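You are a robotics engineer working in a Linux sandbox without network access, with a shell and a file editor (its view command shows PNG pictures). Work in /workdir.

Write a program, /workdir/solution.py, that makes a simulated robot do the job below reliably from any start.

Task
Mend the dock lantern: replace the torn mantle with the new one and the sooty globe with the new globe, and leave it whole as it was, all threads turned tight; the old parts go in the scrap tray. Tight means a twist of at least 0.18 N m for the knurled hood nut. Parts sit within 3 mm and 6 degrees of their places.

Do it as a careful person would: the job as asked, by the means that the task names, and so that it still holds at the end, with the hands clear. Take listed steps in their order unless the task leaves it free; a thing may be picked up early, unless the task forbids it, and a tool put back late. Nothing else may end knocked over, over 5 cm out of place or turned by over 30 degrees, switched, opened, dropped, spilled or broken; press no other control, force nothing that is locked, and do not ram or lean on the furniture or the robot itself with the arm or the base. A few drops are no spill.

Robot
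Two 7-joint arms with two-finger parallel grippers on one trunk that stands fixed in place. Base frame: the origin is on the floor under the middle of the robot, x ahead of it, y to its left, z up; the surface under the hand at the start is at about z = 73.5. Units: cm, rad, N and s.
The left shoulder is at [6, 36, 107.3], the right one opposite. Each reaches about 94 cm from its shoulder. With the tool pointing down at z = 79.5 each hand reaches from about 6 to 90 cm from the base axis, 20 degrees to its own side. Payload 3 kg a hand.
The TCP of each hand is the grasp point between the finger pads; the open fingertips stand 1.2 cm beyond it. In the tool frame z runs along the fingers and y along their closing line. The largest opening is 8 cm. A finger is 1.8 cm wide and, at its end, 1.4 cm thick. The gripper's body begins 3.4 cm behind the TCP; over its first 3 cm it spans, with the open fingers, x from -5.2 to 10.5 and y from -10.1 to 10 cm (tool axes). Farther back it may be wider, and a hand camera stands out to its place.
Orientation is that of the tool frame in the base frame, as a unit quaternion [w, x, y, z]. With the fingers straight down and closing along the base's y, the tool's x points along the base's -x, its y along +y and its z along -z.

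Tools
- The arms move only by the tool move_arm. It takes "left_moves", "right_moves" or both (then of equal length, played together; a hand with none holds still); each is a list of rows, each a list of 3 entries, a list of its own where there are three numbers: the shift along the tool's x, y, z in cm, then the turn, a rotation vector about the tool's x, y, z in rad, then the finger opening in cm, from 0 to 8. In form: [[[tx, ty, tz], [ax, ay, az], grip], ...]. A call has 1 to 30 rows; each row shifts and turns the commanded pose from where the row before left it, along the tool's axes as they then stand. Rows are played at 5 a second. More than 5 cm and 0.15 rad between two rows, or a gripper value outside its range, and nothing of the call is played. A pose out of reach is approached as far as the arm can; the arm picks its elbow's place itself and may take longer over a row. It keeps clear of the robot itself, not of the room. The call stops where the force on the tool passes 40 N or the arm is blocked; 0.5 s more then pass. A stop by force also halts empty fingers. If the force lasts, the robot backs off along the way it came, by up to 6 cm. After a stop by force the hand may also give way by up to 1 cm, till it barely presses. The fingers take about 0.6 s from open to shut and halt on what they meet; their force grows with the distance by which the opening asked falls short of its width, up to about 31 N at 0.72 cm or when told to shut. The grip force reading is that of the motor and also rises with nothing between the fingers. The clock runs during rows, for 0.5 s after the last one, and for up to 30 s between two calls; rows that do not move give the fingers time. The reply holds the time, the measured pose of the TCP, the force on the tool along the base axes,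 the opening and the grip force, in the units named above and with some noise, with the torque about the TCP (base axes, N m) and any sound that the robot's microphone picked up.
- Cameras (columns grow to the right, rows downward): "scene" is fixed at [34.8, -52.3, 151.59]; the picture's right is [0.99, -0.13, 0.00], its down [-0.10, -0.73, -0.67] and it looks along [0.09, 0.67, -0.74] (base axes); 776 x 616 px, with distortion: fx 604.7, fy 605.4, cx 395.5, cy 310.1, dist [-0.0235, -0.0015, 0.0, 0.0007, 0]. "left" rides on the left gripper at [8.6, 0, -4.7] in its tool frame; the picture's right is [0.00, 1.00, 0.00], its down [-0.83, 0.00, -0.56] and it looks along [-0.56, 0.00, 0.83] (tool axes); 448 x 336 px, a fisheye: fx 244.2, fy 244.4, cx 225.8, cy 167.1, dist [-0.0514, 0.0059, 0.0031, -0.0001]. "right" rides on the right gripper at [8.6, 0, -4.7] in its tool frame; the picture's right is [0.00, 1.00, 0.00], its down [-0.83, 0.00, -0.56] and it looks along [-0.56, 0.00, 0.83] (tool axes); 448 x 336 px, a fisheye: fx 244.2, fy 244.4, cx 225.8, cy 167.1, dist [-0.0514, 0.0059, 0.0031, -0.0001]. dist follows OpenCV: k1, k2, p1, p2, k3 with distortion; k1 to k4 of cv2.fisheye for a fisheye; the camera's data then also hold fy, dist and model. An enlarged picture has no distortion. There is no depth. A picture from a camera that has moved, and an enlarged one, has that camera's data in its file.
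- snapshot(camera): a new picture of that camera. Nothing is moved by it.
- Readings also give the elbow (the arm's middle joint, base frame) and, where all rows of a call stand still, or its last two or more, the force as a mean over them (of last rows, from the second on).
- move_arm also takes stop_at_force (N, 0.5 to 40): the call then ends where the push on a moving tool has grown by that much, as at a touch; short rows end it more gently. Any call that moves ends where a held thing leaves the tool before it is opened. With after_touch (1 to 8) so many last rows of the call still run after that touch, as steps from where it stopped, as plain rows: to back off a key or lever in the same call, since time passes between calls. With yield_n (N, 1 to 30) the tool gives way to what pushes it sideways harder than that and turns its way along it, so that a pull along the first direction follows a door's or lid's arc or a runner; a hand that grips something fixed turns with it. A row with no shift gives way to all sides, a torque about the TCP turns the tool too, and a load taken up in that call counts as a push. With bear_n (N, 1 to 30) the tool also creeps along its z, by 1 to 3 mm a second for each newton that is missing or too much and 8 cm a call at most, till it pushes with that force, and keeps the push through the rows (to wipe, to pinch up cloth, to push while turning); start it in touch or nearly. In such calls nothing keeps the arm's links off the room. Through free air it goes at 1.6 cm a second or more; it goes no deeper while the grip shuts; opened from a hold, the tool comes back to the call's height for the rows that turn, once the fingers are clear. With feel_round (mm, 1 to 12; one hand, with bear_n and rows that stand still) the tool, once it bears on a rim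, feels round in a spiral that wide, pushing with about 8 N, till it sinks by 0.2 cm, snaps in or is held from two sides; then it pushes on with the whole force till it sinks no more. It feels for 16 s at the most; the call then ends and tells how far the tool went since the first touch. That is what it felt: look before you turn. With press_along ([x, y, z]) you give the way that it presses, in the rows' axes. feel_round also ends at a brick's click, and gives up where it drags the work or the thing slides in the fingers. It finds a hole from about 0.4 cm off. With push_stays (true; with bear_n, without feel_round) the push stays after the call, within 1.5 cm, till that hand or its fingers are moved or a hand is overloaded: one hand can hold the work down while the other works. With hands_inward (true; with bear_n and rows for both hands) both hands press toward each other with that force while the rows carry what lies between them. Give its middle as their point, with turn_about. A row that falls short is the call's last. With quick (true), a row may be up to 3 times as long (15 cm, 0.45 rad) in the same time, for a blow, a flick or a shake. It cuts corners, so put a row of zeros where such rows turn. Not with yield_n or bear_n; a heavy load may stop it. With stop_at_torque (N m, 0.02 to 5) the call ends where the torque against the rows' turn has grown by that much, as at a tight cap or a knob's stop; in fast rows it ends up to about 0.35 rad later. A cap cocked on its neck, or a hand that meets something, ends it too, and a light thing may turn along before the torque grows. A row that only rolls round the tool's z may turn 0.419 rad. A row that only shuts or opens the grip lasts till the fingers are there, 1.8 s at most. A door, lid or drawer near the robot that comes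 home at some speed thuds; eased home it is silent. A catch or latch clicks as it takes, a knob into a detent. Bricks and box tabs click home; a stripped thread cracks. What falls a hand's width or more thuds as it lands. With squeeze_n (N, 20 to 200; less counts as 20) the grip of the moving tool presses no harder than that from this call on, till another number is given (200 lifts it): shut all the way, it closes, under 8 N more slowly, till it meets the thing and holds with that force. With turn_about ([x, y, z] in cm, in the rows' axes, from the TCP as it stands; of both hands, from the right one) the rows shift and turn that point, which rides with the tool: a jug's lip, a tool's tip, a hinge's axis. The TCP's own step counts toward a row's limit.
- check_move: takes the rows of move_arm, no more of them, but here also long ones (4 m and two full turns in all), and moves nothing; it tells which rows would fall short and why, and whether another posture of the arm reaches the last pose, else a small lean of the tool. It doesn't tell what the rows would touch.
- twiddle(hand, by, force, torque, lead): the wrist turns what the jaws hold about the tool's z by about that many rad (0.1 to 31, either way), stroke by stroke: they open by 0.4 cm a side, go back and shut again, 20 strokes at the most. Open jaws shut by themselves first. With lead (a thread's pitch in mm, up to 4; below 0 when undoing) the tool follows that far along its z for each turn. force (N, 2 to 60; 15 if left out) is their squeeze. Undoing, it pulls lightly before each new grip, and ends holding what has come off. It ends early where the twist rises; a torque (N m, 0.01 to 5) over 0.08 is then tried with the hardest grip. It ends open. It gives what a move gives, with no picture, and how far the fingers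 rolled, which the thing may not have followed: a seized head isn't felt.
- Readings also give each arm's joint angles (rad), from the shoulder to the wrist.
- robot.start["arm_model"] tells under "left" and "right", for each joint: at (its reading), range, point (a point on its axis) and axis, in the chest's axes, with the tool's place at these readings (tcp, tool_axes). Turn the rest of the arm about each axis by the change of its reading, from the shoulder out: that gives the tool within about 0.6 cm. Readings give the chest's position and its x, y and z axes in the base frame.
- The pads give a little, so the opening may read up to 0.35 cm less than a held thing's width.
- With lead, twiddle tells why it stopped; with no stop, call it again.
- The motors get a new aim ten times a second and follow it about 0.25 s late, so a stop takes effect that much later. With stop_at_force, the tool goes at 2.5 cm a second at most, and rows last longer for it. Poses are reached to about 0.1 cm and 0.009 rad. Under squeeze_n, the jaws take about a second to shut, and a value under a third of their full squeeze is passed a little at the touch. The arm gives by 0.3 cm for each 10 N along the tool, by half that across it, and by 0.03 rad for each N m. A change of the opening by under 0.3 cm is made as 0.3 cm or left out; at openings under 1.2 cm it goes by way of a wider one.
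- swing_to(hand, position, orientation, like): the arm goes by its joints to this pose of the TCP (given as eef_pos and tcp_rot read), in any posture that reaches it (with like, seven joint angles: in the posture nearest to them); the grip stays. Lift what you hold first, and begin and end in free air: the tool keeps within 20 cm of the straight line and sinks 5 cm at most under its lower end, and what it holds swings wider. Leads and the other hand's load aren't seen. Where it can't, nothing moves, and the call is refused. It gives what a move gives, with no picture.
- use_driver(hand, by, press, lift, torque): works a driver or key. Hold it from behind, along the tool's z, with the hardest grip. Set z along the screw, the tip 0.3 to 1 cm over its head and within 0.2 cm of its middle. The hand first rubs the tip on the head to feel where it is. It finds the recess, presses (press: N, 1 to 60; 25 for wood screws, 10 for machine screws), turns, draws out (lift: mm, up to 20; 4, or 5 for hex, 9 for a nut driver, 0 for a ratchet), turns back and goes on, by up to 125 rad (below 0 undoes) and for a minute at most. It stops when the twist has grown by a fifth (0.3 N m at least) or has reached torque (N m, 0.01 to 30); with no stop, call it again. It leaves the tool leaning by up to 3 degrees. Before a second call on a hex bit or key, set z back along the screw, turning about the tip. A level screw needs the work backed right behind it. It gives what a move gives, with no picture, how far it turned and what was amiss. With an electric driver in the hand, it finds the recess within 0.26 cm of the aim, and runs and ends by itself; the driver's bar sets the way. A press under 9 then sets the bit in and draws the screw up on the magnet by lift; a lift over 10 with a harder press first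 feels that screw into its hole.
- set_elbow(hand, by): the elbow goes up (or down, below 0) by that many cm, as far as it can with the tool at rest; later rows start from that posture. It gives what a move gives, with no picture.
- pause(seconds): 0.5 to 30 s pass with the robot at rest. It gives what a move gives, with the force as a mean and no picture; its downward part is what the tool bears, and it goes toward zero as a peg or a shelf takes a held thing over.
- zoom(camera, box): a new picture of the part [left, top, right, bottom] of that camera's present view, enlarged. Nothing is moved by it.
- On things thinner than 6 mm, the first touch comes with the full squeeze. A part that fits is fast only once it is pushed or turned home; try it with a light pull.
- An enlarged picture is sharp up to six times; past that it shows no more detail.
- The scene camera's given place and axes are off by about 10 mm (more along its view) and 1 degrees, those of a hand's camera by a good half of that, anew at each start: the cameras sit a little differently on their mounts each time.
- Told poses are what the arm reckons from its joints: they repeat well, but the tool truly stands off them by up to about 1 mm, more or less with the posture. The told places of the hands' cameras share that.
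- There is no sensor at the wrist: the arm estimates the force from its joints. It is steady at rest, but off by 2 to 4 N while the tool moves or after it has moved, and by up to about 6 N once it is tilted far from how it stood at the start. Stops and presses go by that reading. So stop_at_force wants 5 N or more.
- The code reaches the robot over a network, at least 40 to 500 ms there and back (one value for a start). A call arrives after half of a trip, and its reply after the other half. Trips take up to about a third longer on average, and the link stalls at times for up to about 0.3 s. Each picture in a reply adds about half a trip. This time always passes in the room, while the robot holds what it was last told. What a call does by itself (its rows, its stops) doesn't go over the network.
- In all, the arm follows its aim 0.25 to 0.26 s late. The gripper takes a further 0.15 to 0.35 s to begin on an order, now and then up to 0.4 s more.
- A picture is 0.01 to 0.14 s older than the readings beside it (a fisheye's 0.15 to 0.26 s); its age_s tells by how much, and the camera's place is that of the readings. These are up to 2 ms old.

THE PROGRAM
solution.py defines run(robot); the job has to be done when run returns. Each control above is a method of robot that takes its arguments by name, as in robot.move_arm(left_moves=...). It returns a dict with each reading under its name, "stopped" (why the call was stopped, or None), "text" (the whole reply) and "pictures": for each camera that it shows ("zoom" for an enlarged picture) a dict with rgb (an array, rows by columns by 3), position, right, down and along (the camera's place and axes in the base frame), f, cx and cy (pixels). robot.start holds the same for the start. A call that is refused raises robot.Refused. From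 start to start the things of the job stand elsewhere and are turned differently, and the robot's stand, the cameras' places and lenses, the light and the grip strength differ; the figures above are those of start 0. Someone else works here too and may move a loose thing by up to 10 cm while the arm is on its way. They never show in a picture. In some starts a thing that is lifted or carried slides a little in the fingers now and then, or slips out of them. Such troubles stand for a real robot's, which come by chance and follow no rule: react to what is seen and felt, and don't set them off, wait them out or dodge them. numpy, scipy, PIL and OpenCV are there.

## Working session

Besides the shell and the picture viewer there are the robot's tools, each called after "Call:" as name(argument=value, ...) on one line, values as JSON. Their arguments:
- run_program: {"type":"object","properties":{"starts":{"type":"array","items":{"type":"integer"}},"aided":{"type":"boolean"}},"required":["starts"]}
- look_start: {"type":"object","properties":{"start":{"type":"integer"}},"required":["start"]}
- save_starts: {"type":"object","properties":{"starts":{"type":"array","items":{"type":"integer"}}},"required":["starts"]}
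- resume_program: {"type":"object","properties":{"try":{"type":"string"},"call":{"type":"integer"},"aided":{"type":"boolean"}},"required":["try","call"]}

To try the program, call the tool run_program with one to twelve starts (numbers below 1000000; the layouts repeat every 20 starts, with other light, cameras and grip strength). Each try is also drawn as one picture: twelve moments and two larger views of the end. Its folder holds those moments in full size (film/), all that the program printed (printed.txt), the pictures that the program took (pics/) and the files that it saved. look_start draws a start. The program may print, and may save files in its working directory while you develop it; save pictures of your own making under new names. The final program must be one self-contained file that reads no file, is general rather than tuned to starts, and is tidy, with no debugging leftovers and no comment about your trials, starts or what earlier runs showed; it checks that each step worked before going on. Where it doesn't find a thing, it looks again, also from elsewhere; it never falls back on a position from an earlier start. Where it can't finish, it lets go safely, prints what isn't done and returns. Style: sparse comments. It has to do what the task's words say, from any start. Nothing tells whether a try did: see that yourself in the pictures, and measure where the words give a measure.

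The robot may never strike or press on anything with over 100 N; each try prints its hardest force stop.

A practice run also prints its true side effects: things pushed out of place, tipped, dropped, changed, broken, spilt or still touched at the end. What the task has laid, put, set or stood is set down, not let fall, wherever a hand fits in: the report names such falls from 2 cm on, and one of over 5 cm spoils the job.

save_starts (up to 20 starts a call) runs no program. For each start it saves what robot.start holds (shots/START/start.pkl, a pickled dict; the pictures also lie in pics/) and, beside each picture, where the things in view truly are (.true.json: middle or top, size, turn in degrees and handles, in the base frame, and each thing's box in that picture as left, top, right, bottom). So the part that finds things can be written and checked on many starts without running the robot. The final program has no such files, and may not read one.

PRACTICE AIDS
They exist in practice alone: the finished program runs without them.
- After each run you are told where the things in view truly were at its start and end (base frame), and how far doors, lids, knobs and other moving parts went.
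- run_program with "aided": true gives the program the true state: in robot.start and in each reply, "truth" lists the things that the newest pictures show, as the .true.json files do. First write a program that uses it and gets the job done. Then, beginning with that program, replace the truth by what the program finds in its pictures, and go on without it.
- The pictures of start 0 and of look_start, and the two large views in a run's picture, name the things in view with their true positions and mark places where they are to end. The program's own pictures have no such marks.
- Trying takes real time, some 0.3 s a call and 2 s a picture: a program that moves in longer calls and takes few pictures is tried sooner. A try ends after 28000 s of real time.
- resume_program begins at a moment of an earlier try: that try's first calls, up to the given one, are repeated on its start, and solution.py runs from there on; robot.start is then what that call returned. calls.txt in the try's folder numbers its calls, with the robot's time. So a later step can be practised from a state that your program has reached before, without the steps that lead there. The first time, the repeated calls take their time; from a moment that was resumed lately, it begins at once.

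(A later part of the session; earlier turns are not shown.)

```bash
        tolerance = 0.2 + 0.055 * shape.radius
        turns = [0, 0, 0.2] if isinstance(shape, Panels) else [0.15 * (shape is not self.cap)] * 2 + [0]
        fits = [fit([view], shape, T, [3, 3, 0.7, *turns], 1.5 * tolerance) for T in
                search(view, shape, guesses or thing.guesses(np.asarray(place, float)), reach, tolerance, 6,
                       "red" if shape is self.cap else thing.colour)]
        return sorted(fits, key=lambda f: -f[1])

    def survey(self):
        """Finds the lantern and the furniture of the job from high up."""
        wanted = [self.lantern, self.leaflet, self.tray, self.board]
        for x, y in ((40, 20), (55, 15), (33, 35), (55, 35)):
            for arm in (self.left, self.right):
                arm.travel(pose((x, y * arm.sign + 6, TABLE + 45), aim(180, 8)), self.cloud())
            views = [self.right.look(), self.left.look()]
            for thing in wanted:
                if thing.pose is not None or (self.lantern.pose is None and thing is not self.lantern):
                    continue
                if thing is self.lantern:
                    fits = [f for v in views for f in self.sight(v, thing, None, 40, self.cap, [pose((48, 0, TABLE))])]
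                else:
                    place = self.lantern.pose[:3, 3] + {self.leaflet: (38, 3, 0), self.tray: (8, -28, 0),
                                                        self.board: (10, 27, 0)}[thing]
                    fits = [f for v in views for f in self.sight(v, thing, place, 24)]
                T, good = max(fits, key=lambda f: f[1], default=(None, 0))
                if good > (0.5 if thing is self.lantern else 0.68):
                    T[2, 3] = TABLE
                    thing.pose = T
                    if thing is self.lantern:
                        self.set_lantern(T)
                    for view in views:
                        view.ignore(thing.shape, T)
            if all(thing.pose is not None for thing in wanted):
                return
        if self.lantern.pose is None or self.tray.pose is None:
            raise Trouble("the lantern or the scrap tray was not found")

    def calibrate(self, arm):
        """Measures how the hand's camera sits, and where the lantern is, from five views of the hood."""
        for _ in range(3):
            foot, views = self.lantern.pose[:3, 3], []
            bearing = np.degrees(np.arctan2(*(foot - arm.pivots[0])[1::-1]))
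            for turn, lean, height in ((225, 0, 37), (330, 0, 30), (115, 0, 30), (90, 48, 38), (90, 48, 29)):
                arm.travel(pose(foot + height * UP, aim(bearing - arm.sign * turn, lean)), self.cloud())
                if not views:
                    fits = self.sight(arm.look(), self.lantern, None, 14, self.cap, [self.lantern.pose])
                    if fits and fits[0][1] > 0.5:
                        foot = np.r_[fits[0][0][:2, 3], TABLE]
                        self.set_lantern(pose(foot))
                views.append(arm.look(foot + 19.5 * UP, 16))
            T = pose(foot)
            for spread in (1.5, 0.8, 0.2):
                T, good = fit(views, self.cap, T, [3, 3, 1, 0, 0, 0], spread, arm)
            if good > 0.55:
                self.set_lantern(T)
                return
            arm.mount = arm.told_mount
        raise Trouble(f"the {arm.side} camera could not be lined up on the lantern")

    def measure_lantern(self, arm, held=None):
        """Measures the lantern's place anew from where the hand is."""
        shape = Turned(*BODY.outlines, *[o for p in self.stack for o in p.shape.lifted(p.seat)])
        for size, reach in ((15, 1.2), (None, 13)):
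            view = arm.look(apply(self.lantern.pose, 17 * UP), size) if size else arm.look()
            if held and held.shape is not GLOBE:
                view.ignore(held.shape, view.tool @ held.hold)
            guesses = [self.lantern.pose] + search(view, shape, [self.lantern.pose], reach, 0.25, 2)
            T, good = max((fit([view], shape, T, [1, 1, 0.01, 0, 0, 0], 0.2) for T in guesses), key=lambda f: f[1])
            if good > 0.4:
                moved = apart(T, self.lantern.pose)
                self.set_lantern(T)
                if moved > 1.5:
                    raise Trouble("the lantern has been moved")
                return view
        raise Trouble("the lantern is not seen where it was")

    def seated_shape(self, part):
        others = [o for p in self.stack if p is not part and p.shape is not GLOBE for o in p.shape.lifted(p.seat)]
        return Turned(*part.shape.lifted(part.seat), among=BODY.outlines + others)

    def inspect(self, arm, part, guess):
        """A close look at a loose part near a guessed pose; gives its pose, or None if it isn't there."""
        shape = part.shape
        view = arm.look(apply(guess, shape.middle), part.span)
        guesses = [guess]
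        if tilt(guess) > 45:
            middle, axis = apply(guess, shape.middle), guess[:3, 2]
            guesses = [shifted(part.resting(middle, part.lying, np.arctan2(axis[1], axis[0]) + turn),
                               (self.floor(middle) - TABLE - 0.4) * UP)
                       for turn in np.radians([0, 180, 15, 195, -15, 165])]
        elif shape is GLOBE:
            guesses += [guess @ pose(R=spin([0.18 * np.cos(a), 0.18 * np.sin(a), 0])) for a in np.arange(6) * np.pi / 3]
        starts = [T for g in guesses for T in search(view, shape, [g], 2.2, 0.1 + 0.03 * shape.radius, 1)]
        fits = [fit([view], shape, T, [1, 1, 0.5, 0.1, 0.1, 0], 0.25) for T in starts]
        T, good = max(fits, key=lambda f: f[1], default=(None, 0))
        if good < 0.52:
            return None
        if tilt(T) < 4:
            T = pose([*T[:2, 3], T[2, 3]])
            T = fit([view], shape, T, [1, 1, 0.5, 0, 0, 0], 0.1)[0]
        return T

    def find(self, arm, part, place):
        """Looks for a loose part round a place, then farther off, and checks each likely spot from close by."""
        part.pose, tried = None, []
        for shift in ((0, 0), (0, 16), (0, -16), (14, 0), (-10, 0), (8, 30), (8, -30)):
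            centre = np.array([place[0] + shift[0], place[1] + shift[1], TABLE + 2])
            try:
                self.go_and_watch(arm, centre, 40)
            except Trouble:
                continue
            view = arm.look(centre, 50)
            for thing in self.known(self.tray, self.board):
                view.ignore(thing.shape, thing.pose)
            fits = [T for T, good in self.sight(view, part, centre, 22) if good > 0.4]
            for T in fits[:4]:
                middle = apply(T, part.shape.middle)
                if all(norm(middle - other) > 1.5 for other in tried):
                    tried.append(middle)
                    try:
                        self.go_and_watch(arm, middle, 17 + 2 * part.shape.radius, leans=(15, 50))
                    except Trouble:
                        continue
                    part.pose = self.inspect(arm, part, T)
                    if part.pose is not None:
                        return
        raise Trouble(f"the {part.name} was not found")

    # taking parts

    def grasps(self, part):
        """Lists of tool poses that take the part, the better kinds first."""
        T, sides = part.pose, (1, -1) if part.spot[1] else (1,)
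        if tilt(T) < 35:
            yield [T @ pose(spin(np.radians(h) * UP) @ (part.spot * [1, side, 1]), aim(h, lean))
                   for lean in part.leans for side in sides for h in range(0, 360, 10)]
            return
        above = T[:3, :3].T @ UP
        heading = np.degrees(np.arctan2(-above[1], -above[0]))
        lowest = self.floor(part.middle) + 0.15
        for leans in ((tilt(T) - 27, tilt(T) - 20), (-48,), (tilt(T), -tilt(T))):
            options = []
            for lean, side in grid(leans, sides):
                turned = heading + 180 * (lean < 0)
                spot = [0, part.spot[1] * side, min(part.spot[2], part.shape.height - 0.5)]
                G = T @ pose(spin(np.radians(turned) * UP) @ spot, aim(turned, lean))
                tips = apply(G, [(x, 0, 1.2) for x in (-0.95, 0.95)])[:, 2].min()
                options.append(raised(G, max(0, lowest - tips)))
            yield options

    def plan_grasp(self, arm, part):
        cloud = self.cloud(part, *([self.lantern, *self.stack] if self.threaded(part) else []))
        for options in self.grasps(part):
            bonus = -0.1 * np.arange(len(options)) / len(options)
            best = self.choose(arm, options, cloud, part.opening + 0.4, bonus=bonus)
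            if best is not None:
                return options[best]
        raise Trouble(f"there is no room to take the {part.name}")

    def threaded(self, part):
        return apart(part.pose, self.lantern.pose) < part.shape.radius and part.pose[2, 3] > TABLE + 8

    def over(self, part, grasp):
        """The tool pose over a grasp from which the hand looks and comes down."""
        clear = self.lantern.pose[2, 3] + ROD_TOP + 3.5 - grasp[2, 3] if self.threaded(part) else 0
        return raised(grasp, max(clear, 6))

    def line_up(self, arm, part):
        """Brings the open hand over the part, looking at it anew; gives the grasp."""
        for _ in range(5):
            if part.pose is None:
                self.find(arm, part, part.last_seen)
            grasp, before = self.plan_grasp(arm, part), part.pose
            arm.grip = 8
            arm.travel(self.over(part, grasp), self.cloud())
            if part in self.stack:
                self.measure_lantern(arm)
            else:
                part.last_seen, part.pose = part.middle, self.inspect(arm, part, before)
                if part.pose is None:
                    continue
            swing = along(before[:3, :3].T @ part.pose[:3, 2])
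            part.pose = pose(part.pose[:3, 3], before[:3, :3] @ swing)
            if norm(part.pose[:3, 3] - before[:3, 3]) < 1.5 and norm(rotvec(swing)) < 0.15:
                return part.pose @ inverse(before) @ grasp
        raise Trouble(f"the {part.name} does not stay in one place")

    def close_on(self, arm, part):
        grasp = self.line_up(arm, part)
        way = part.pose[:3, 2] if tilt(part.pose) < 35 else UP
        near = shifted(grasp, 2.5 * way)
        arm.grip = part.opening
        arm.go(raised(near, arm.tool[2, 3] - near[2, 3]))
        if arm.line(near, 1.0, stop_at_force=9):
            raise Trouble(f"the hand met something over the {part.name}")
        arm.settle(near, 0.05)
        arm.line(grasp, 0.5, stop_at_force=8)
        if norm(arm.tool[:3, 3] - grasp[:3, 3]) > 0.45:
            raise Trouble(f"the fingers met something at the {part.name}")
        if not arm.state["stopped"]:
            arm.settle(grasp, 0.04)
        arm.set_grip(0, squeeze_n=part.squeeze)
        if not self.between_fingers(arm, part):
            raise Trouble(f"the fingers missed the {part.name}")

    @staticmethod
    def between_fingers(arm, part):
        return max(0.15, part.width - 0.5) < arm.width < part.width + 0.5

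    def take_up(self, arm, part):
        """Lifts the part that the fingers are shut on clear of where it was."""
        hold = inverse(arm.tool) @ part.pose
        if not part.spot[1]:
            hold[1, 3] -= apply(hold, [0, 0, part.spot[2]])[1]
        axis = hold[:3, 2]
        across = unit(np.cross([0, 1, 0], axis))
        part.hold = pose(hold[:3, 3], np.c_[across, np.cross(axis, across), axis])
        arm.load = apply(part.hold, part.shape.surface())
        rise = self.lantern.pose[2, 3] + ROD_TOP + 1.5 - part.pose[2, 3] if self.threaded(part) else 5
        if part in self.stack:
            self.stack.remove(part)
        if arm.line(raised(arm.tool, rise), 0.5, stop_at_force=14):
            raise Trouble(f"the {part.name} did not come up freely")
        self.check_hold(arm, part)

    def check_hold(self, arm, part):
        """Makes sure that the part is still held, and measures how it sits in the fingers."""
        if not self.between_fingers(arm, part):
            raise Trouble(f"the {part.name} slipped out")
        view = arm.look(apply(arm.tool @ part.hold, part.shape.middle), part.span)
        start = view.tool @ part.hold
        slack = [0.15, 0.15, 0.2, 0.01, 0.05, 0]
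        T, good = fit([view], part.shape, start, slack, 0.12)
        for drop, angle in grid((0, 0.4, 0.8), (0, -0.2, 0.2)):
            swung = raised(view.tool @ pose(R=spin([0, angle, 0])) @ part.hold, -drop)
            other, better = fit([view], part.shape, swung, slack, 0.25)
            if better > good + 0.06:
                T, good = other, better
        if good > 0.35:
            part.hold = inverse(view.tool) @ T
            arm.load = apply(part.hold, part.shape.surface())

    def let_go(self, arm, part):
        part.pose = arm.tool @ part.hold
        part.last_seen, part.hold, arm.load = part.middle, None, np.zeros((0, 3))
        arm.set_grip(part.opening, squeeze_n=200)

    # putting parts

    def plan_release(self, arm, part, goals, cloud, rises=(5, 11)):
        """Of the poses in which the part may end, turned any way about the vertical, the one that suits the arm."""
        options = [pose(g[:3, 3], spin(a * UP) @ g[:3, :3]) for g in goals for a in np.radians(range(0, 360, 10))]
        tools = [T @ inverse(part.hold) for T in options]
        bonus = -0.2 * (np.arange(len(options)) // 36) / len(goals)
        best = self.choose(arm, tools, cloud, part.opening, arm.load, rises, bonus)
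        if best is None:
            raise Trouble(f"there is no room to put the {part.name}")
        return options[best]

    def free_spots(self, part):
        """Places on the bare table, between the things that stand on it, the roomiest and nearest first."""
        standing = self.known(part, *self.stack)
        marks = np.vstack([t.points()[:, :2] for t in standing if t in (self.tray, self.board, self.leaflet)]
                          + [self.lantern.pose[:2, 3]]).astype(np.float32)
        hull = cv2.convexHull(marks)
        spots = grid(*np.linspace(marks.min(0), marks.max(0), 45).T)
        inside = np.array([cv2.pointPolygonTest(hull, (float(x), float(y)), True) for x, y in spots])
        room = cKDTree(np.vstack([t.points()[:, :2] for t in standing])).query(spots)[0] - part.shape.radius
        bare = np.array([self.floor([x, y, TABLE]) == TABLE for x, y in spots])
        off = spots - self.lantern.pose[:2, 3]
        worth = np.minimum(room, 8) - 0.12 * norm(off, axis=1) - 0.4 * np.maximum(0, off[:, 1] * -part.side)
        chosen = []
        for i in np.argsort(-worth):
            if bare[i] and inside[i] > 0.5 * part.shape.radius and room[i] > 1.5 and len(chosen) < 5 and all(
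                    norm(spots[i] - other) > 5 for other in chosen):
                chosen.append(spots[i])
        return [np.r_[spot, TABLE] for spot in chosen]

    def lower(self, arm, part, goal):
        """Sets the held part down at a pose and looks at where it stands."""
        arm.travel(raised(goal, 3) @ inverse(part.hold), self.cloud())
        self.check_hold(arm, part)
        tool = goal @ inverse(part.hold)
        arm.go(raised(tool, 1.2))
        if not arm.line(raised(tool, -1.2), 0.25, stop_at_force=5) or arm.tool[2, 3] > tool[2, 3] + 0.8:
            raise Trouble(f"the {part.name} did not touch down where it should")
        self.let_go(arm, part)
        arm.go(raised(arm.tool, 6), 1.5)
        arm.set_grip(8)
        part.pose = self.inspect(arm, part, part.pose)
        if part.pose is None:
            self.find(arm, part, part.last_seen)

    def park(self, arm, part):
        part.side = arm.sign
        spots = self.free_spots(part)
        if not spots:
            raise Trouble(f"there is no free place for the {part.name}")
        self.lower(arm, part, self.plan_release(arm, part, [pose(s) for s in spots], self.cloud()))

    def measure_tray(self, arm, held=None):
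        for shift in ((0, 0), (-8, 0), (6, -8)):
            self.go_and_watch(arm, self.tray.middle + [*shift, 0], 40)
            view = arm.look()
            if held:
                view.ignore(held.shape, view.tool @ held.hold)
            fits = self.sight(view, self.tray, self.tray.middle, 14)
            if fits and fits[0][1] > 0.65:
                self.tray.pose = raised(fits[0][0], TABLE - fits[0][0][2, 3])
                return
        raise Trouble("the scrap tray is not seen where it was")

    def scrap(self, arm, part):
        self.measure_tray(arm, part)
        ends = [pose(apply(self.tray.pose, (x, 0, TRAY_FLOOR))) for x in (-4.3, 4.3)]
        there = [p for p in (self.old_globe, self.old_mantle) if p is not part and p not in self.stack]
        if there:
            ends = [max(ends, key=lambda T: apart(T, there[0].pose))]
        self.lower(arm, part, self.plan_release(arm, part, ends, self.cloud()))
        if self.floor(part.middle) != TABLE + TRAY_FLOOR:
            raise Trouble(f"the {part.name} is not in the tray")

    def thread_on(self, arm, part, headings=None):
        """Lowers the held part over the rod as far as it goes; gives the height left to its seat."""
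        seat = raised(self.lantern.pose, part.seat)
        clear = ROD_TOP + 1.5 - part.seat
        cloud = self.cloud(self.lantern, *self.stack)
        R = self.plan_release(arm, part, [seat], cloud, (5, clear + 2))[:3, :3] if headings is None else headings
        tool_at = lambda rise: pose(self.lantern.pose[:3, 3] + (part.seat + rise) * UP, R) @ inverse(part.hold)
        high = tool_at(clear + 1)
        arm.travel(shifted(high, -6.5 * unit(high[:3, 0] * [1, 1, 0])), self.cloud())
        self.measure_lantern(arm, part)
        self.check_hold(arm, part)
        arm.go(tool_at(clear + 1))
        arm.settle(tool_at(clear + 1), 0.06)
        if not arm.line(tool_at(part.entry + 0.4), 0.5, stop_at_force=7):
            arm.settle(tool_at(part.entry + 0.4), 0.025)
        left = lambda: arm.tool[2, 3] - tool_at(0)[2, 3]
        enough = 1.05 if part is self.nut else 0.25
        for attempt in range(3):
            if attempt:
                arm.play(arm.still(5), bear_n=5, feel_round=3, press_along=(arm.tool[:3, :3].T @ -UP).tolist())
            arm.line(raised(arm.tool, -left() - 0.6), 0.3, stop_at_force=6)
            if not self.between_fingers(arm, part):
                raise Trouble(f"the {part.name} slipped out")
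            if left() < enough:
                return
        arm.line(raised(arm.tool, clear + 1 - left()), 0.5, stop_at_force=14)
        raise Trouble(f"the {part.name} did not go down the rod")

    def confirm_seated(self, arm, part):
        """Backs off and checks in a picture that the part sits in its place."""
        arm.go(self.over(part, arm.tool), 1.5)
        arm.set_grip(8)
        shape = self.seated_shape(part)
        view = arm.look(apply(self.lantern.pose, shape.middle), part.span + 2)
        starts = [raised(self.lantern.pose, rise) for rise in (0, 0.5, part.entry)]
        fits = [fit([view], shape, T, [0.3, 0.3, 0.3, 0.03, 0.03, 0], 0.2) for T in starts]
        T, good = max(fits, key=lambda f: f[1] + 0.05 * (f is fits[0]))
        part.pose = T @ pose(part.seat * UP)
        off = apply(T, shape.middle) - apply(self.lantern.pose, shape.middle)
        if good < 0.35 or norm(off[:2]) > 0.3 or abs(off[2]) > 0.4 or tilt(T) > 4:
            raise Trouble(f"the {part.name} does not sit in its place")
        self.stack.append(part)
        self.set_lantern(self.lantern.pose)

    def fit_on(self, arm, part):
        self.thread_on(arm, part)
        self.let_go(arm, part)
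        self.confirm_seated(arm, part)

    # the nut

    def stroke(self, arm, way):
        """Turns the gripped nut by two thirds of a turn, following its thread, and rolls back open."""
        lead = PITCH * STROKE_ROW / (2 * np.pi)
        arm.play([[[0, 0, way * lead], [0, 0, way * STROKE_ROW], 0]] * 10 + arm.still())
        arm.grip = 3.7
        arm.play(arm.still() + [[STILL, [0, 0, -way * STROKE_ROW], arm.grip]] * 10)

    def wound_up(self, arm, way):
        """The upright tool's axes over the rod, with the wrist rolled to where a stroke begins."""
        bearing = np.degrees(np.arctan2(*(self.lantern.pose[:3, 3] - arm.pivots[0])[1::-1]))
        return aim(bearing - arm.sign * 225 + way * 120)

    def unscrew(self, arm, nut):
        R = self.wound_up(arm, -1)
        arm.grip = 8
        arm.travel(pose(nut.pose[:3, 3] + 8 * UP, R), self.cloud())
        self.measure_lantern(arm)
        grasp = pose(apply(nut.pose, nut.spot), R)
        arm.grip = nut.opening
        arm.go(raised(grasp, 3))
        if arm.line(grasp, 0.5, stop_at_force=8):
            raise Trouble("the hand met something over the nut")
        arm.settle(grasp)
        for i in range(8):
            arm.set_grip(0, squeeze_n=200)
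            if not self.between_fingers(arm, nut):
                raise Trouble("the fingers missed the nut")
            self.stroke(arm, -1)
        arm.play([[STILL, [0, 0, -STROKE_ROW], arm.grip]] * 3)
        for _ in range(4):
            reply = arm.call("twiddle", hand=arm.side, by=-15, force=25, lead=-10 * PITCH)
            if "come off" in (reply["stopped"] or ""):
                arm.set_grip(0)
                nut.pose = pose(arm.tool[:3, 3] - nut.spot)
                return
        arm.grip = nut.opening
        raise Trouble("the nut does not come off")

    def screw_on(self, arm, nut):
        tool = self.wound_up(arm, 1)
        across = tool @ nut.hold[:3, 0]
        self.thread_on(arm, nut, spin(np.arctan2(across[1], across[0]) * UP))
        for i in range(7):
            arm.set_grip(0, squeeze_n=20)
            self.stroke(arm, 1)
        arm.play([[STILL, [0, 0, STROKE_ROW], arm.grip]] * 3, squeeze_n=200)
        for _ in range(5):
            reply = arm.call("twiddle", hand=arm.side, by=15, force=15, torque=TIGHT, lead=10 * PITCH)
            if reply["stopped"] and abs(reply["fingers rolled"]) < 0.8:
                break
        else:
            self.let_go(arm, nut)
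            raise Trouble("the nut does not get tight")
        self.let_go(arm, nut)
        self.confirm_seated(arm, nut)

    # the job

    def recover(self, arm, part):
        """After a step that failed: takes stock of the part and gets the hand into free air."""
        if part.hold is not None and not self.between_fingers(arm, part):
            self.let_go(arm, part)
            part.pose = raised(self.lantern.pose, part.seat) if apart(part.pose, self.lantern.pose) < 0.7 else None
        elif part.hold is None:
            arm.set_grip(max(part.opening, arm.width + 0.6) if arm.width < 7 else 8, squeeze_n=200)
        arm.line(raised(arm.tool, max(3, TABLE + 32 - arm.tool[2, 3])), 0.5, stop_at_force=20)

    def move(self, arm, part, put):
        """Takes a part and puts it somewhere with `put`, trying again where a step fails."""
        for attempt in range(7):
            try:
                if part.hold is None:
                    if part is self.nut and part in self.stack:
                        self.unscrew(arm, part)
                    else:
                        self.close_on(arm, part)
                    upset = tilt(part.pose) >= 35
                    self.take_up(arm, part)
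                    if upset:
                        self.park(arm, part)
                        continue
                put(arm, part)
                return
            except Trouble as trouble:
                print(f"Trying again: {trouble}.")
                self.recover(arm, part)
        raise Trouble(f"the {part.name} could not be moved")

    def prepare(self):
        self.survey()
        self.withdraw(self.right)
        self.calibrate(self.left)
        for part in (self.new_globe, self.new_mantle):
            self.find(self.left, part, self.board.middle if self.board.pose is not None else
                      self.lantern.pose[:3, 3] + [10, 27, 0])
        self.withdraw(self.left)
        self.calibrate(self.right)

    def steps(self):
        right, left = self.right, self.left
        return [("finding the things", self.prepare),
                ("taking the nut off", lambda: self.move(right, self.nut, self.park)),
                ("taking the hood off", lambda: self.move(right, self.hood, self.park)),
                ("taking the burner head off", lambda: self.move(right, self.head, self.park)),
                ("scrapping the sooty globe", lambda: self.move(right, self.old_globe, self.scrap)),
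                ("scrapping the torn mantle", lambda: self.move(right, self.old_mantle, self.scrap)),
                ("clearing the right hand away", lambda: self.withdraw(right)),
                ("fitting the new mantle", lambda: self.move(left, self.new_mantle, self.fit_on)),
                ("fitting the new globe", lambda: self.move(left, self.new_globe, self.fit_on)),
                ("clearing the left hand away", lambda: self.withdraw(left)),
                ("putting the burner head back", lambda: self.move(right, self.head, self.fit_on)),
                ("putting the hood back", lambda: self.move(right, self.hood, self.fit_on)),
                ("screwing the nut tight", lambda: self.move(right, self.nut, self.screw_on)),
                ("clearing the hands away", lambda: self.withdraw(right))]


PITCH, STROKE_ROW, TIGHT = 0.125, 0.418, 0.3


def run(robot):
    job = Job(robot)
    steps = job.steps()
    for i, (name, step) in enumerate(steps):
        try:
            step()
        except (Trouble, robot.Refused) as trouble:
            print(f"Stopped, as {trouble}. Not done: {'; '.join(name for name, _ in steps[i:])}.")
            return
    print("The lantern is mended.")
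E
cat > dev2.py <<'E'

NAMES={'hood nut':'knurled hood nut','hood':'lantern hood','spares board':'lantern spares board','leaflet':'lantern leaflet','lantern':'dock lantern'}
JOB=[None]
def _err(t,T=None):
    T=t.pose if T is None else T
    tr=TRUTH.get(NAMES.get(t.name,t.name))
    if T is None: return 'None'
    m=apply(T,t.shape.middle) if isinstance(t.shape,Turned) else T[:3,3]
    s='%s tilt %.1f'%(m,tilt(T))
    if tr: s+=' ERR %s (true tilt %s)'%(m-tr['centre'],tr.get('tilt'))
    return s
def log(*a): print('%6.1f #%d v%d'%(JOB[0].right.state['clock'],_count[1],_count[0]-1),*a,flush=True)
def _wrap(cls,name,after=None,before=None):
    f=getattr(cls,name)
    def g(self,*a,**k):
        if cls is Job: JOB[0]=self
        b=before(self,*a,**k) if before else None
        r=f(self,*a,**k)
        if after: after(self,r,b,*a,**k)
        return r
    setattr(cls,name,g)
_fit=fit; Q=[]
def fit(*a,**k):
    r=_fit(*a,**k); Q.append(r[1]); return r
def _q():
    s='q%.2f'%max(Q or [0]); Q.clear(); return s
def _clr(*a,**k): Q.clear()
def _hd(T): return 'hd %.0f lean %.0f'%(np.degrees(np.arctan2(T[1,0],T[0,0])),180-tilt(T))
_wrap(Job,'survey',lambda s,r,b:[log(t.name,_err(t)) for t in s.things[:4]])
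_wrap(Job,'calibrate',lambda s,r,b,a:log('calib',a.side,a.mount[:3,3]-a.told_mount[:3,3],_err(s.lantern),_q()),_clr)
_wrap(Job,'measure_lantern',lambda s,r,b,a,h=None:log('  lantern moved',s.lantern.pose[:3,3]-b[:3,3],_q()),lambda s,*a:(Q.clear(),s.lantern.pose)[1])
_wrap(Job,'measure_tray',lambda s,r,b,*a:log('  tray',_err(s.tray),_q()),_clr)
_wrap(Job,'inspect',lambda s,r,b,a,p,g:log('  inspect',p.name,'None' if r is None else _err(p,r),_q()),_clr)
_wrap(Job,'find',None,lambda s,a,p,pl:log(' find',p.name,np.array(pl)))
_wrap(Job,'close_on',lambda s,r,b,a,p:log(' closed',p.name,a.width,_hd(a.tool),a.joints))
def _ch(s,r,b,a,p):
    D=inverse(b)@p.hold
    log('  hold',p.name,'w',a.width,'d',apply(D,p.shape.middle)-p.shape.middle,np.degrees(rotvec(D[:3,:3])),_q(),_err(p,a.tool@p.hold).split('tilt',1)[1])
_wrap(Job,'check_hold',_ch,lambda s,a,p:(Q.clear(),p.hold)[1])
_wrap(Job,'let_go',lambda s,r,b,a,p:log(' let go',p.name,_err(p),_hd(a.tool)))
_wrap(Job,'confirm_seated',lambda s,r,b,a,p:log(' seated',p.name,_err(p),_q()),_clr)
def _mv(s,a,p,put):
    log('MOVE',p.name,put.__name__)
    _pk.dump(dict(poses={t.name:(t.pose,getattr(t,'last_seen',None)) for t in s.things},stack=[p.name for p in s.stack],arms={a.side:(a.mount,a.told_mount) for a in (s.left,s.right)}),open('state%03d.pkl'%_count[1],'wb'))
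_wrap(Job,'move',None,_mv)
def _cl(s,r,b,c,**k):
    if c in('twiddle','swing_to') or k.get('feel_round') or (r['stopped'] and not k.get('stop_at_force')): log('   ',c,'feel' if k.get('feel_round') else '',s.tool[:3,3],r.get('fingers rolled',''),r['stopped'])
    elif r['stopped']: log('    touch',s.tool[:3,3],r[s.side+'_contact_force'],r['stopped'][:70])
_wrap(Arm,'call',_cl)
E
./build.sh dev
```

```text
1296 solution.py
```

Call:
run_program(starts=[4,0,3,7], aided=true)

```text
start 4: the program ran to its end; ended at 917 s after 406 calls; force stops 0; side effects: dock nut is still touched; picture: runs/015_start4/film.png
truly, at the start (base frame, cm): dock lantern middle [49.6, 4.2, 84.7], turned -83.0 degrees; new mantle middle [62.7, 26.4, 77.2], turned 35.0 degrees; new globe middle [52.6, 34.3, 78.4], turned 53.0 degrees; lantern hood middle [49.6, 4.2, 92.5], turned -83.0 degrees; knurled hood nut middle [49.6, 4.2, 95.7], turned -83.0 degrees; sooty globe middle [49.6, 4.2, 87.2], turned -83.0 degrees; dock scrap top [60.3, -22.0, 73.9], turned -63.0 degrees; lantern spares board middle [58.0, 34.7, 74.9], turned -98.0 degrees; scrap tray middle [60.3, -22.0, 75.0], turned -63.0 degrees; lantern leaflet middle [88.4, 3.9, 86.8], turned -82.0 degrees
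truly, at the end (base frame, cm): dock lantern middle [43.7, 1.1, 94.1], turned 49.0 degrees; new mantle middle [43.8, 1.2, 95.5], turned 115.0 degrees; new globe middle [43.7, 1.2, 96.6], turned 124.0 degrees; lantern hood middle [43.8, 1.1, 101.9], turned 43.0 degrees; knurled hood nut middle [43.7, 1.2, 105.1], turned 133.0 degrees; torn mantle middle [58.1, -18.2, 76.7], turned 54.0 degrees; sooty globe middle [61.9, -25.8, 77.9], turned -101.0 degrees; dock scrap top [60.3, -22.0, 73.9], turned -63.0 degrees; scrap tray middle [60.3, -22.0, 75.0], turned -63.0 degrees
lt 0)
 574.5 #310 v58     touch [49.47  4.22 93.95] [-0.3, 0.6, 2.6] stopped in row 9 (right hand): the force on the tool changed by as muc
 575.7 #311 v58  let go hood [49.52  4.19 92.55] tilt 0.3 ERR [-0.08 -0.01  0.05] (true tilt 0) hd 140 lean 0
 578.9 #314 v59  seated hood [49.52  4.19 92.49] tilt 0.0 ERR [-0.08 -0.01 -0.01] (true tilt 0) q0.85
 578.9 #314 v59 MOVE hood nut screw_on
 589.2 #318 v60   inspect hood nut [68.   -1.35 74.56] tilt 0.0 ERR [-0.1   0.05 -0.04] (true tilt 0) q0.78
 601.6 #327 v60  closed hood nut 2.75 hd 20 lean 0 [ 0.31  0.97  0.24  1.46 -0.29  0.75 -2.83]
 604.7 #329 v61   hold hood nut w 2.75 d [ 0.02 -0.01  0.04] [-0.15 -1.7  -0.  ] q0.78  1.7 ERR [-0.14  0.04 -0.04] (true tilt 0)
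 610.0 #332 v62   lantern moved [-0.08  0.02  0.02] q0.79
 610.0 #333 v63   hold hood nut w 2.75 d [-0.02  0.01  0.02] [-0.04 -0.22 -0.  ] q0.78  0.1 ERR [-0.11  0.05 -0.02] (true tilt 2)
 623.1 #343 v63     touch [49.39  4.2  97.23] [-0.7, -1.3, 0.2] stopped in row 4 (right hand): the force on the tool changed by as muc
 640.4 #344 v63     move_arm feel [49.41  4.09 96.8 ]  None
 641.5 #345 v63     touch [49.41  4.09 96.8 ] [-2.7, -0.6, 1.9] stopped in row 2 (right hand): the force on the tool changed by as muc
 753.7 #368 v63     twiddle  [49.63  4.09 95.9 ] 14.992 None
 817.4 #369 v63     twiddle  [49.37  4.1  95.93] 9.547 None
 846.0 #370 v63     twiddle  [49.28  4.18 95.9 ] 3.019 the twist at the wrist rose to the torque asked for
 858.5 #371 v63     twiddle  [49.19  4.19 95.87] 0.017 the twist at the wrist rose to the torque asked for
 859.3 #372 v63  let go hood nut [49.14  4.12 95.53] tilt 3.1 ERR [-0.06  0.02 -0.17] (true tilt 0) hd -126 lean 1
Trying again: the hood nut does not sit in its place.
 868.0 #379 v65   inspect hood nut [49.17  4.14 95.68] tilt 0.0 ERR [-0.03  0.04 -0.02] (true tilt 0) q0.79
 876.0 #384 v65  closed hood nut 2.7 hd -150 lean 0 [ 0.44  0.27  0.33  2.04 -0.12  0.85  0.3 ]
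 877.3 #385 v65     touch [49.13  4.08 96.06] [-2.9, -1.9, 1.5] stopped in row 3 (right hand): the force on the tool changed by as muc
Trying again: the hood nut did not come up freely.
Trying again: the lantern is not seen where it was.
Trying again: the lantern is not seen where it was.
Trying again: the lantern is not seen where it was.
Trying again: the lantern is not seen where it was.
Trying again: the lantern is not seen where it was.
Stopped, as the hood nut could not be moved. Not done: screwing the nut tight; clearing the hands away.

start 0: the program ran to its end; ended at 391 s after 143 calls; force stops 1, the hardest at 40 N; side effects: dock burner is still touched; picture: runs/015_start0/film.png
truly, at the start (base frame, cm): dock lantern middle [40.2, 14.7, 84.7], turned -100.0 degrees; new mantle middle [55.0, 41.9, 77.2], turned 49.0 degrees; new globe middle [45.4, 39.6, 78.4], turned 39.0 degrees; lantern hood middle [40.2, 14.6, 92.5], turned -100.0 degrees; knurled hood nut middle [40.2, 14.6, 95.7], turned -100.0 degrees; sooty globe middle [40.2, 14.6, 87.2], turned -100.0 degrees; dock scrap top [48.5, -11.6, 73.9], turned -65.0 degrees; lantern spares board middle [51.3, 38.0, 74.9], turned -78.0 degrees; lantern leaflet middle [81.4, 17.6, 86.8], turned -84.0 degrees
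truly, at the end (base frame, cm): dock lantern middle [40.2, 14.7, 84.7], turned -97.0 degrees; new mantle middle [55.0, 41.9, 77.2], turned 49.0 degrees; new globe middle [45.4, 39.6, 78.4], turned 39.0 degrees; burner head middle [61.6, 16.8, 104.4], turned -77.0 degrees; lantern hood middle [64.3, -4.1, 75.6], turned -147.0 degrees; knurled hood nut middle [57.7, 7.4, 74.6], turned 125.0 degrees; torn mantle middle [40.2, 14.7, 86.0], turned -97.0 degrees; sooty globe middle [40.1, 14.7, 87.2], turned -96.0 degrees; dock scrap top [48.5, -11.6, 73.9], turned -65.0 degrees; lantern leaflet middle [81.4, 17.6, 86.8], turned -84.0 degrees; lantern spares board middle [51.3, 38.0, 74.9], turned -78.0 degrees; scrap tray middle [48.5, -11.6, 75.0], turned -65.0 degrees
   move_arm  [61.86 17.18 79.14]  stopped in row 8 (right hand): the force on the tool passed its limit at 40 N (the readings are from after the stop); the commanded pose is now the measured one
Trying again: the right arm was stopped: stopped in row 8 (right hand): the force on the tool passed its limit at 40 N (the readings are from after the stop); the commanded pose is now the measured one.
 304.1 #126 v27     move_arm  [61.68 17.26 79.31]  stopped in row 9 (right hand): the arm was blocked; the commanded pose is now the measured one
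Trying again: the right arm was stopped: stopped in row 9 (right hand): the arm was blocked; the commanded pose is now the measured one.
 319.1 #129 v27     move_arm  [61.78 17.37 79.42]  stopped in row 9 (right hand): the arm was blocked; the commanded pose is now the measured one
Trying again: the right arm was stopped: stopped in row 9 (right hand): the arm was blocked; the commanded pose is now the measured one.
 334.0 #132 v27     move_arm  [61.72 17.38 79.5 ]  stopped in row 9 (right hand): the arm was blocked (hand on something outside); the commanded pose is now the measured one
Trying again: the right arm was stopped: stopped in row 9 (right hand): the arm was blocked (hand on something outside); the commanded pose is now the measured one.
 349.0 #135 v27     move_arm  [61.74 17.43 79.31]  stopped in row 9 (right hand): the arm was blocked; the commanded pose is now the measured one
Trying again: the right arm was stopped: stopped in row 9 (right hand): the arm was blocked; the commanded pose is now the measured one.
 364.0 #138 v27     move_arm  [61.7  17.41 79.39]  stopped in row 9 (right hand): the arm was blocked; the commanded pose is now the measured one
Trying again: the right arm was stopped: stopped in row 9 (right hand): the arm was blocked; the commanded pose is now the measured one.
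 379.0 #141 v27     move_arm  [61.79 17.03 79.15]  stopped in row 9 (right hand): the arm was blocked; the commanded pose is now the measured one
Trying again: the right arm was stopped: stopped in row 9 (right hand): the arm was blocked; the commanded pose is now the measured one.
Stopped, as the burner head could not be moved. Not done: taking the burner head off; scrapping the sooty globe; scrapping the torn mantle; clearing the right hand away; fitting the new mantle; fitting the new globe; clearing the left hand away; putting the burner head back; putting the hood back; screwing the nut tight; clearing the hands away.

start 3: the program crashed; ended at 215 s after 102 calls; force stops 0; side effects: none; picture: runs/015_start3/film.png
truly, at the start (base frame, cm): dock lantern middle [54.0, 11.5, 84.7], turned -90.0 degrees; new mantle middle [44.1, 27.3, 75.0], turned 100.0 degrees; new globe middle [52.6, 41.0, 78.4], turned -139.0 degrees; lantern hood middle [54.0, 11.5, 92.5], turned -90.0 degrees; knurled hood nut middle [54.0, 11.5, 95.7], turned -90.0 degrees; sooty globe middle [54.0, 11.5, 87.2], turned -90.0 degrees; dock scrap top [52.9, -14.8, 73.9], turned -79.0 degrees; lantern spares board middle [56.2, 36.4, 74.9], turned -78.0 degrees; scrap tray middle [52.9, -14.8, 75.0], turned -79.0 degrees
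truly, at the end (base frame, cm): dock lantern middle [54.0, 11.6, 84.7], turned -90.0 degrees; new mantle middle [44.1, 27.3, 75.0], turned 100.0 degrees; new globe middle [52.6, 41.0, 78.4], turned -139.0 degrees; burner head middle [53.9, 11.5, 90.3], turned -90.0 degrees; lantern hood middle [73.6, -11.4, 75.6], turned -146.0 degrees; knurled hood nut middle [66.4, 1.9, 74.6], turned -15.0 degrees; torn mantle middle [53.9, 11.5, 86.0], turned -90.0 degrees; sooty globe middle [53.9, 11.5, 87.2], turned -90.0 degrees; dock scrap top [52.9, -14.8, 73.9], turned -79.0 degrees; scrap tray middle [52.9, -14.8, 75.0], turned -79.0 degrees; lantern leaflet middle [88.1, 22.8, 86.8], turned -89.0 degrees; lantern spares board middle [56.2, 36.4, 74.9], turned -78.0 degrees
  0.37 -0.  ] q0.80  0.4 ERR [-0.01 -0.02  0.01] (true tilt 0)
 200.1 #97 v23     move_arm  [ 73.72 -11.64  80.01]  stopped in row 8 (right hand): the held thing left the tool; the commanded pose is now the measured one
Trying again: the right arm was stopped: stopped in row 8 (right hand): the held thing left the tool; the commanded pose is now the measured one.
 201.6 #98 v23  let go hood [ 73.7  -11.63  78.61] tilt 0.4 ERR [ 0.1  -0.23  3.01] (true tilt 0) hd -60 lean 1
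 213.1 #100 v23  find hood [ 73.7  -11.63  78.61]
AttributeError: 'NoneType' object has no attribute 'radians'

The above exception was the direct cause of the following exception:

Traceback (most recent call last):
  File "solution.py", line 1224, in run
    step()
    ~~~~^^
  File "solution.py", line 1202, in <lambda>
    ("taking the hood off", lambda: self.move(right, self.hood, self.park)),
                                    ~~~~~~~~~^^^^^^^^^^^^^^^^^^^^^^^^^^^^^
  File "solution.py", line 1265, in g
    r=f(self,*a,**k)
  File "solution.py", line 1175, in move
    self.close_on(arm, part)
    ~~~~~~~~~~~~~^^^^^^^^^^^
  File "solution.py", line 1265, in g
    r=f(self,*a,**k)
  File "solution.py", line 915, in close_on
    grasp = self.line_up(arm, part)
  File "solution.py", line 898, in line_up
    self.find(arm, part, part.last_seen)
    ~~~~~~~~~^^^^^^^^^^^^^^^^^^^^^^^^^^^
  File "solution.py", line 1265, in g
    r=f(self,*a,**k)
  File "solution.py", line 841, in find
    fits = [T for T, good in self.sight(view, part, centre, 22) if good > 0.4]
                             ~~~~~~~~~~^^^^^^^^^^^^^^^^^^^^^^^^
  File "solution.py", line 731, in sight
    search(view, shape, guesses or thing.guesses(np.asarray(place, float)), reach, tolerance, 6,
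                                   ~~~~~~~~~~~~~^^^^^^^^^^^^^^^^^^^^^^^^^^
  File "solution.py", line 643, in guesses
    sideways = [self.resting(place, self.lying, a) for a in np.radians(range(0, 360, 30))]
                ~~~~~~~~~~~~^^^^^^^^^^^^^^^^^^^^^^
  File "solution.py", line 639, in resting
    R = spin(bearing * UP) @ spin([0, np.radians(slant), 0])
                                      ~~~~~~~~~~^^^^^^^
TypeError: loop of ufunc does not support argument 0 of type NoneType which has no callable radians method

start 7: the program ran to its end; ended at 1343 s after 486 calls; force stops 0; side effects: dock nut is still touched; picture: runs/015_start7/film.png
truly, at the start (base frame, cm): dock lantern middle [31.2, -4.3, 84.7], turned -100.0 degrees; new mantle middle [47.9, 14.6, 77.2], turned 110.0 degrees; new globe middle [40.1, 32.7, 78.2], turned 141.0 degrees; lantern hood middle [31.2, -4.4, 92.5], turned -100.0 degrees; knurled hood nut middle [31.2, -4.4, 95.7], turned -100.0 degrees; sooty globe middle [31.2, -4.4, 87.2], turned -100.0 degrees; dock scrap top [36.9, -30.2, 73.9], turned -55.0 degrees; lantern leaflet middle [74.1, -4.7, 86.8], turned -79.0 degrees; lantern spares board middle [42.8, 22.4, 74.9], turned -90.0 degrees; scrap tray middle [36.9, -30.2, 75.0], turned -55.0 degrees
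truly, at the end (base frame, cm): dock lantern middle [25.9, -8.2, 93.9], turned -5.0 degrees; new mantle middle [26.0, -8.2, 95.3], turned -151.0 degrees; new globe middle [26.1, -8.3, 96.4], turned -140.0 degrees; lantern hood middle [26.0, -8.2, 101.8], turned -63.0 degrees; knurled hood nut middle [26.0, -8.2, 105.0], turned -144.0 degrees; torn mantle middle [34.4, -26.6, 76.7], turned -50.0 degrees; sooty globe middle [39.1, -33.9, 77.9], turned -98.0 degrees; dock scrap top [36.9, -30.2, 73.9], turned -55.0 degrees; scrap tray middle [36.9, -30.2, 75.0], turned -55.0 degrees
v68   inspect hood nut [ 50.39 -10.7   74.52] tilt 0.0 ERR [ 0.09 -0.1  -0.08] (true tilt 0) q0.86
Trying again: the fingers missed the hood nut.
 858.3 #388 v69   inspect hood nut None q0.18
 858.3 #388 v69  find hood nut [ 50.39 -10.7   74.52]
 867.6 #392 v71   inspect hood nut [49.   -4.62 74.4 ] tilt 0.0 ERR [ 0.   -0.02 -0.2 ] (true tilt 0) q0.88
 879.4 #396 v72   inspect hood nut [48.97 -4.62 74.56] tilt 0.0 ERR [-0.03 -0.02 -0.04] (true tilt 0) q0.80
 892.4 #404 v72  closed hood nut 2.71 hd 50 lean 0 [ 0.06  0.67  0.5   2.19 -0.74  0.45 -2.86]
 895.6 #406 v73   hold hood nut w 2.71 d [ 0.02 -0.01  0.01] [-0.05 -1.47 -0.  ] q0.73  1.5 ERR [ 0.03 -0.01 -0.07] (true tilt 0)
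 901.2 #409 v74   lantern moved [0.04 0.08 0.03] q0.77
 901.2 #410 v75   hold hood nut w 2.71 d [-0.04  0.    0.03] [-0.11 -0.49 -0.  ] q0.73  0.7 ERR [ 0.01 -0.05  0.02] (true tilt 1)
 917.1 #421 v75     touch [31.19 -4.55 97.16] [-1.7, 1.8, -1.1] stopped in row 4 (right hand): the force on the tool changed by as muc
 934.9 #422 v75     move_arm feel [31.01 -4.43 96.83]  None
 936.1 #423 v75     touch [31.02 -4.41 96.81] [2.3, 0.6, 1.1] stopped in row 2 (right hand): the force on the tool changed by as muc
1037.4 #446 v75     twiddle  [31.12 -4.29 95.92] 8.762 the twist at the wrist rose to the torque asked for
1068.3 #447 v75     twiddle  [31.03 -4.43 95.91] 3.089 the twist at the wrist rose to the torque asked for
1135.8 #448 v75     twiddle  [30.85 -4.35 95.89] 7.365 the twist at the wrist rose to the torque asked for
1200.3 #449 v75     twiddle  [30.88 -4.53 95.98] 14.992 None
1273.6 #450 v75     twiddle  [30.68 -4.42 95.97] 13.456 None
1274.6 #451 v75  let go hood nut [30.65 -4.42 95.65] tilt 3.2 ERR [ 0.05 -0.02 -0.05] (true tilt 0) hd 167 lean 1
Trying again: the nut does not get tight.
1283.8 #455 v76   inspect hood nut [30.66 -4.44 95.68] tilt 0.0 ERR [ 0.06 -0.04 -0.02] (true tilt 0) q0.87
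1301.4 #467 v76  closed hood nut 2.73 hd 97 lean 0 [-0.08 -0.48  1.02  2.65  0.56  0.84  1.95]
1302.8 #468 v76     touch [30.55 -4.55 96.08] [-6.1, -0.8, 0.1] stopped in row 3 (right hand): the force on the tool changed by as muc
Trying again: the hood nut did not come up freely.
Trying again: the lantern is not seen where it was.
Trying again: the lantern is not seen where it was.
Trying again: the lantern is not seen where it was.
Trying again: the lantern is not seen where it was.
Stopped, as the hood nut could not be moved. Not done: screwing the nut tight; clearing the hands away.
```

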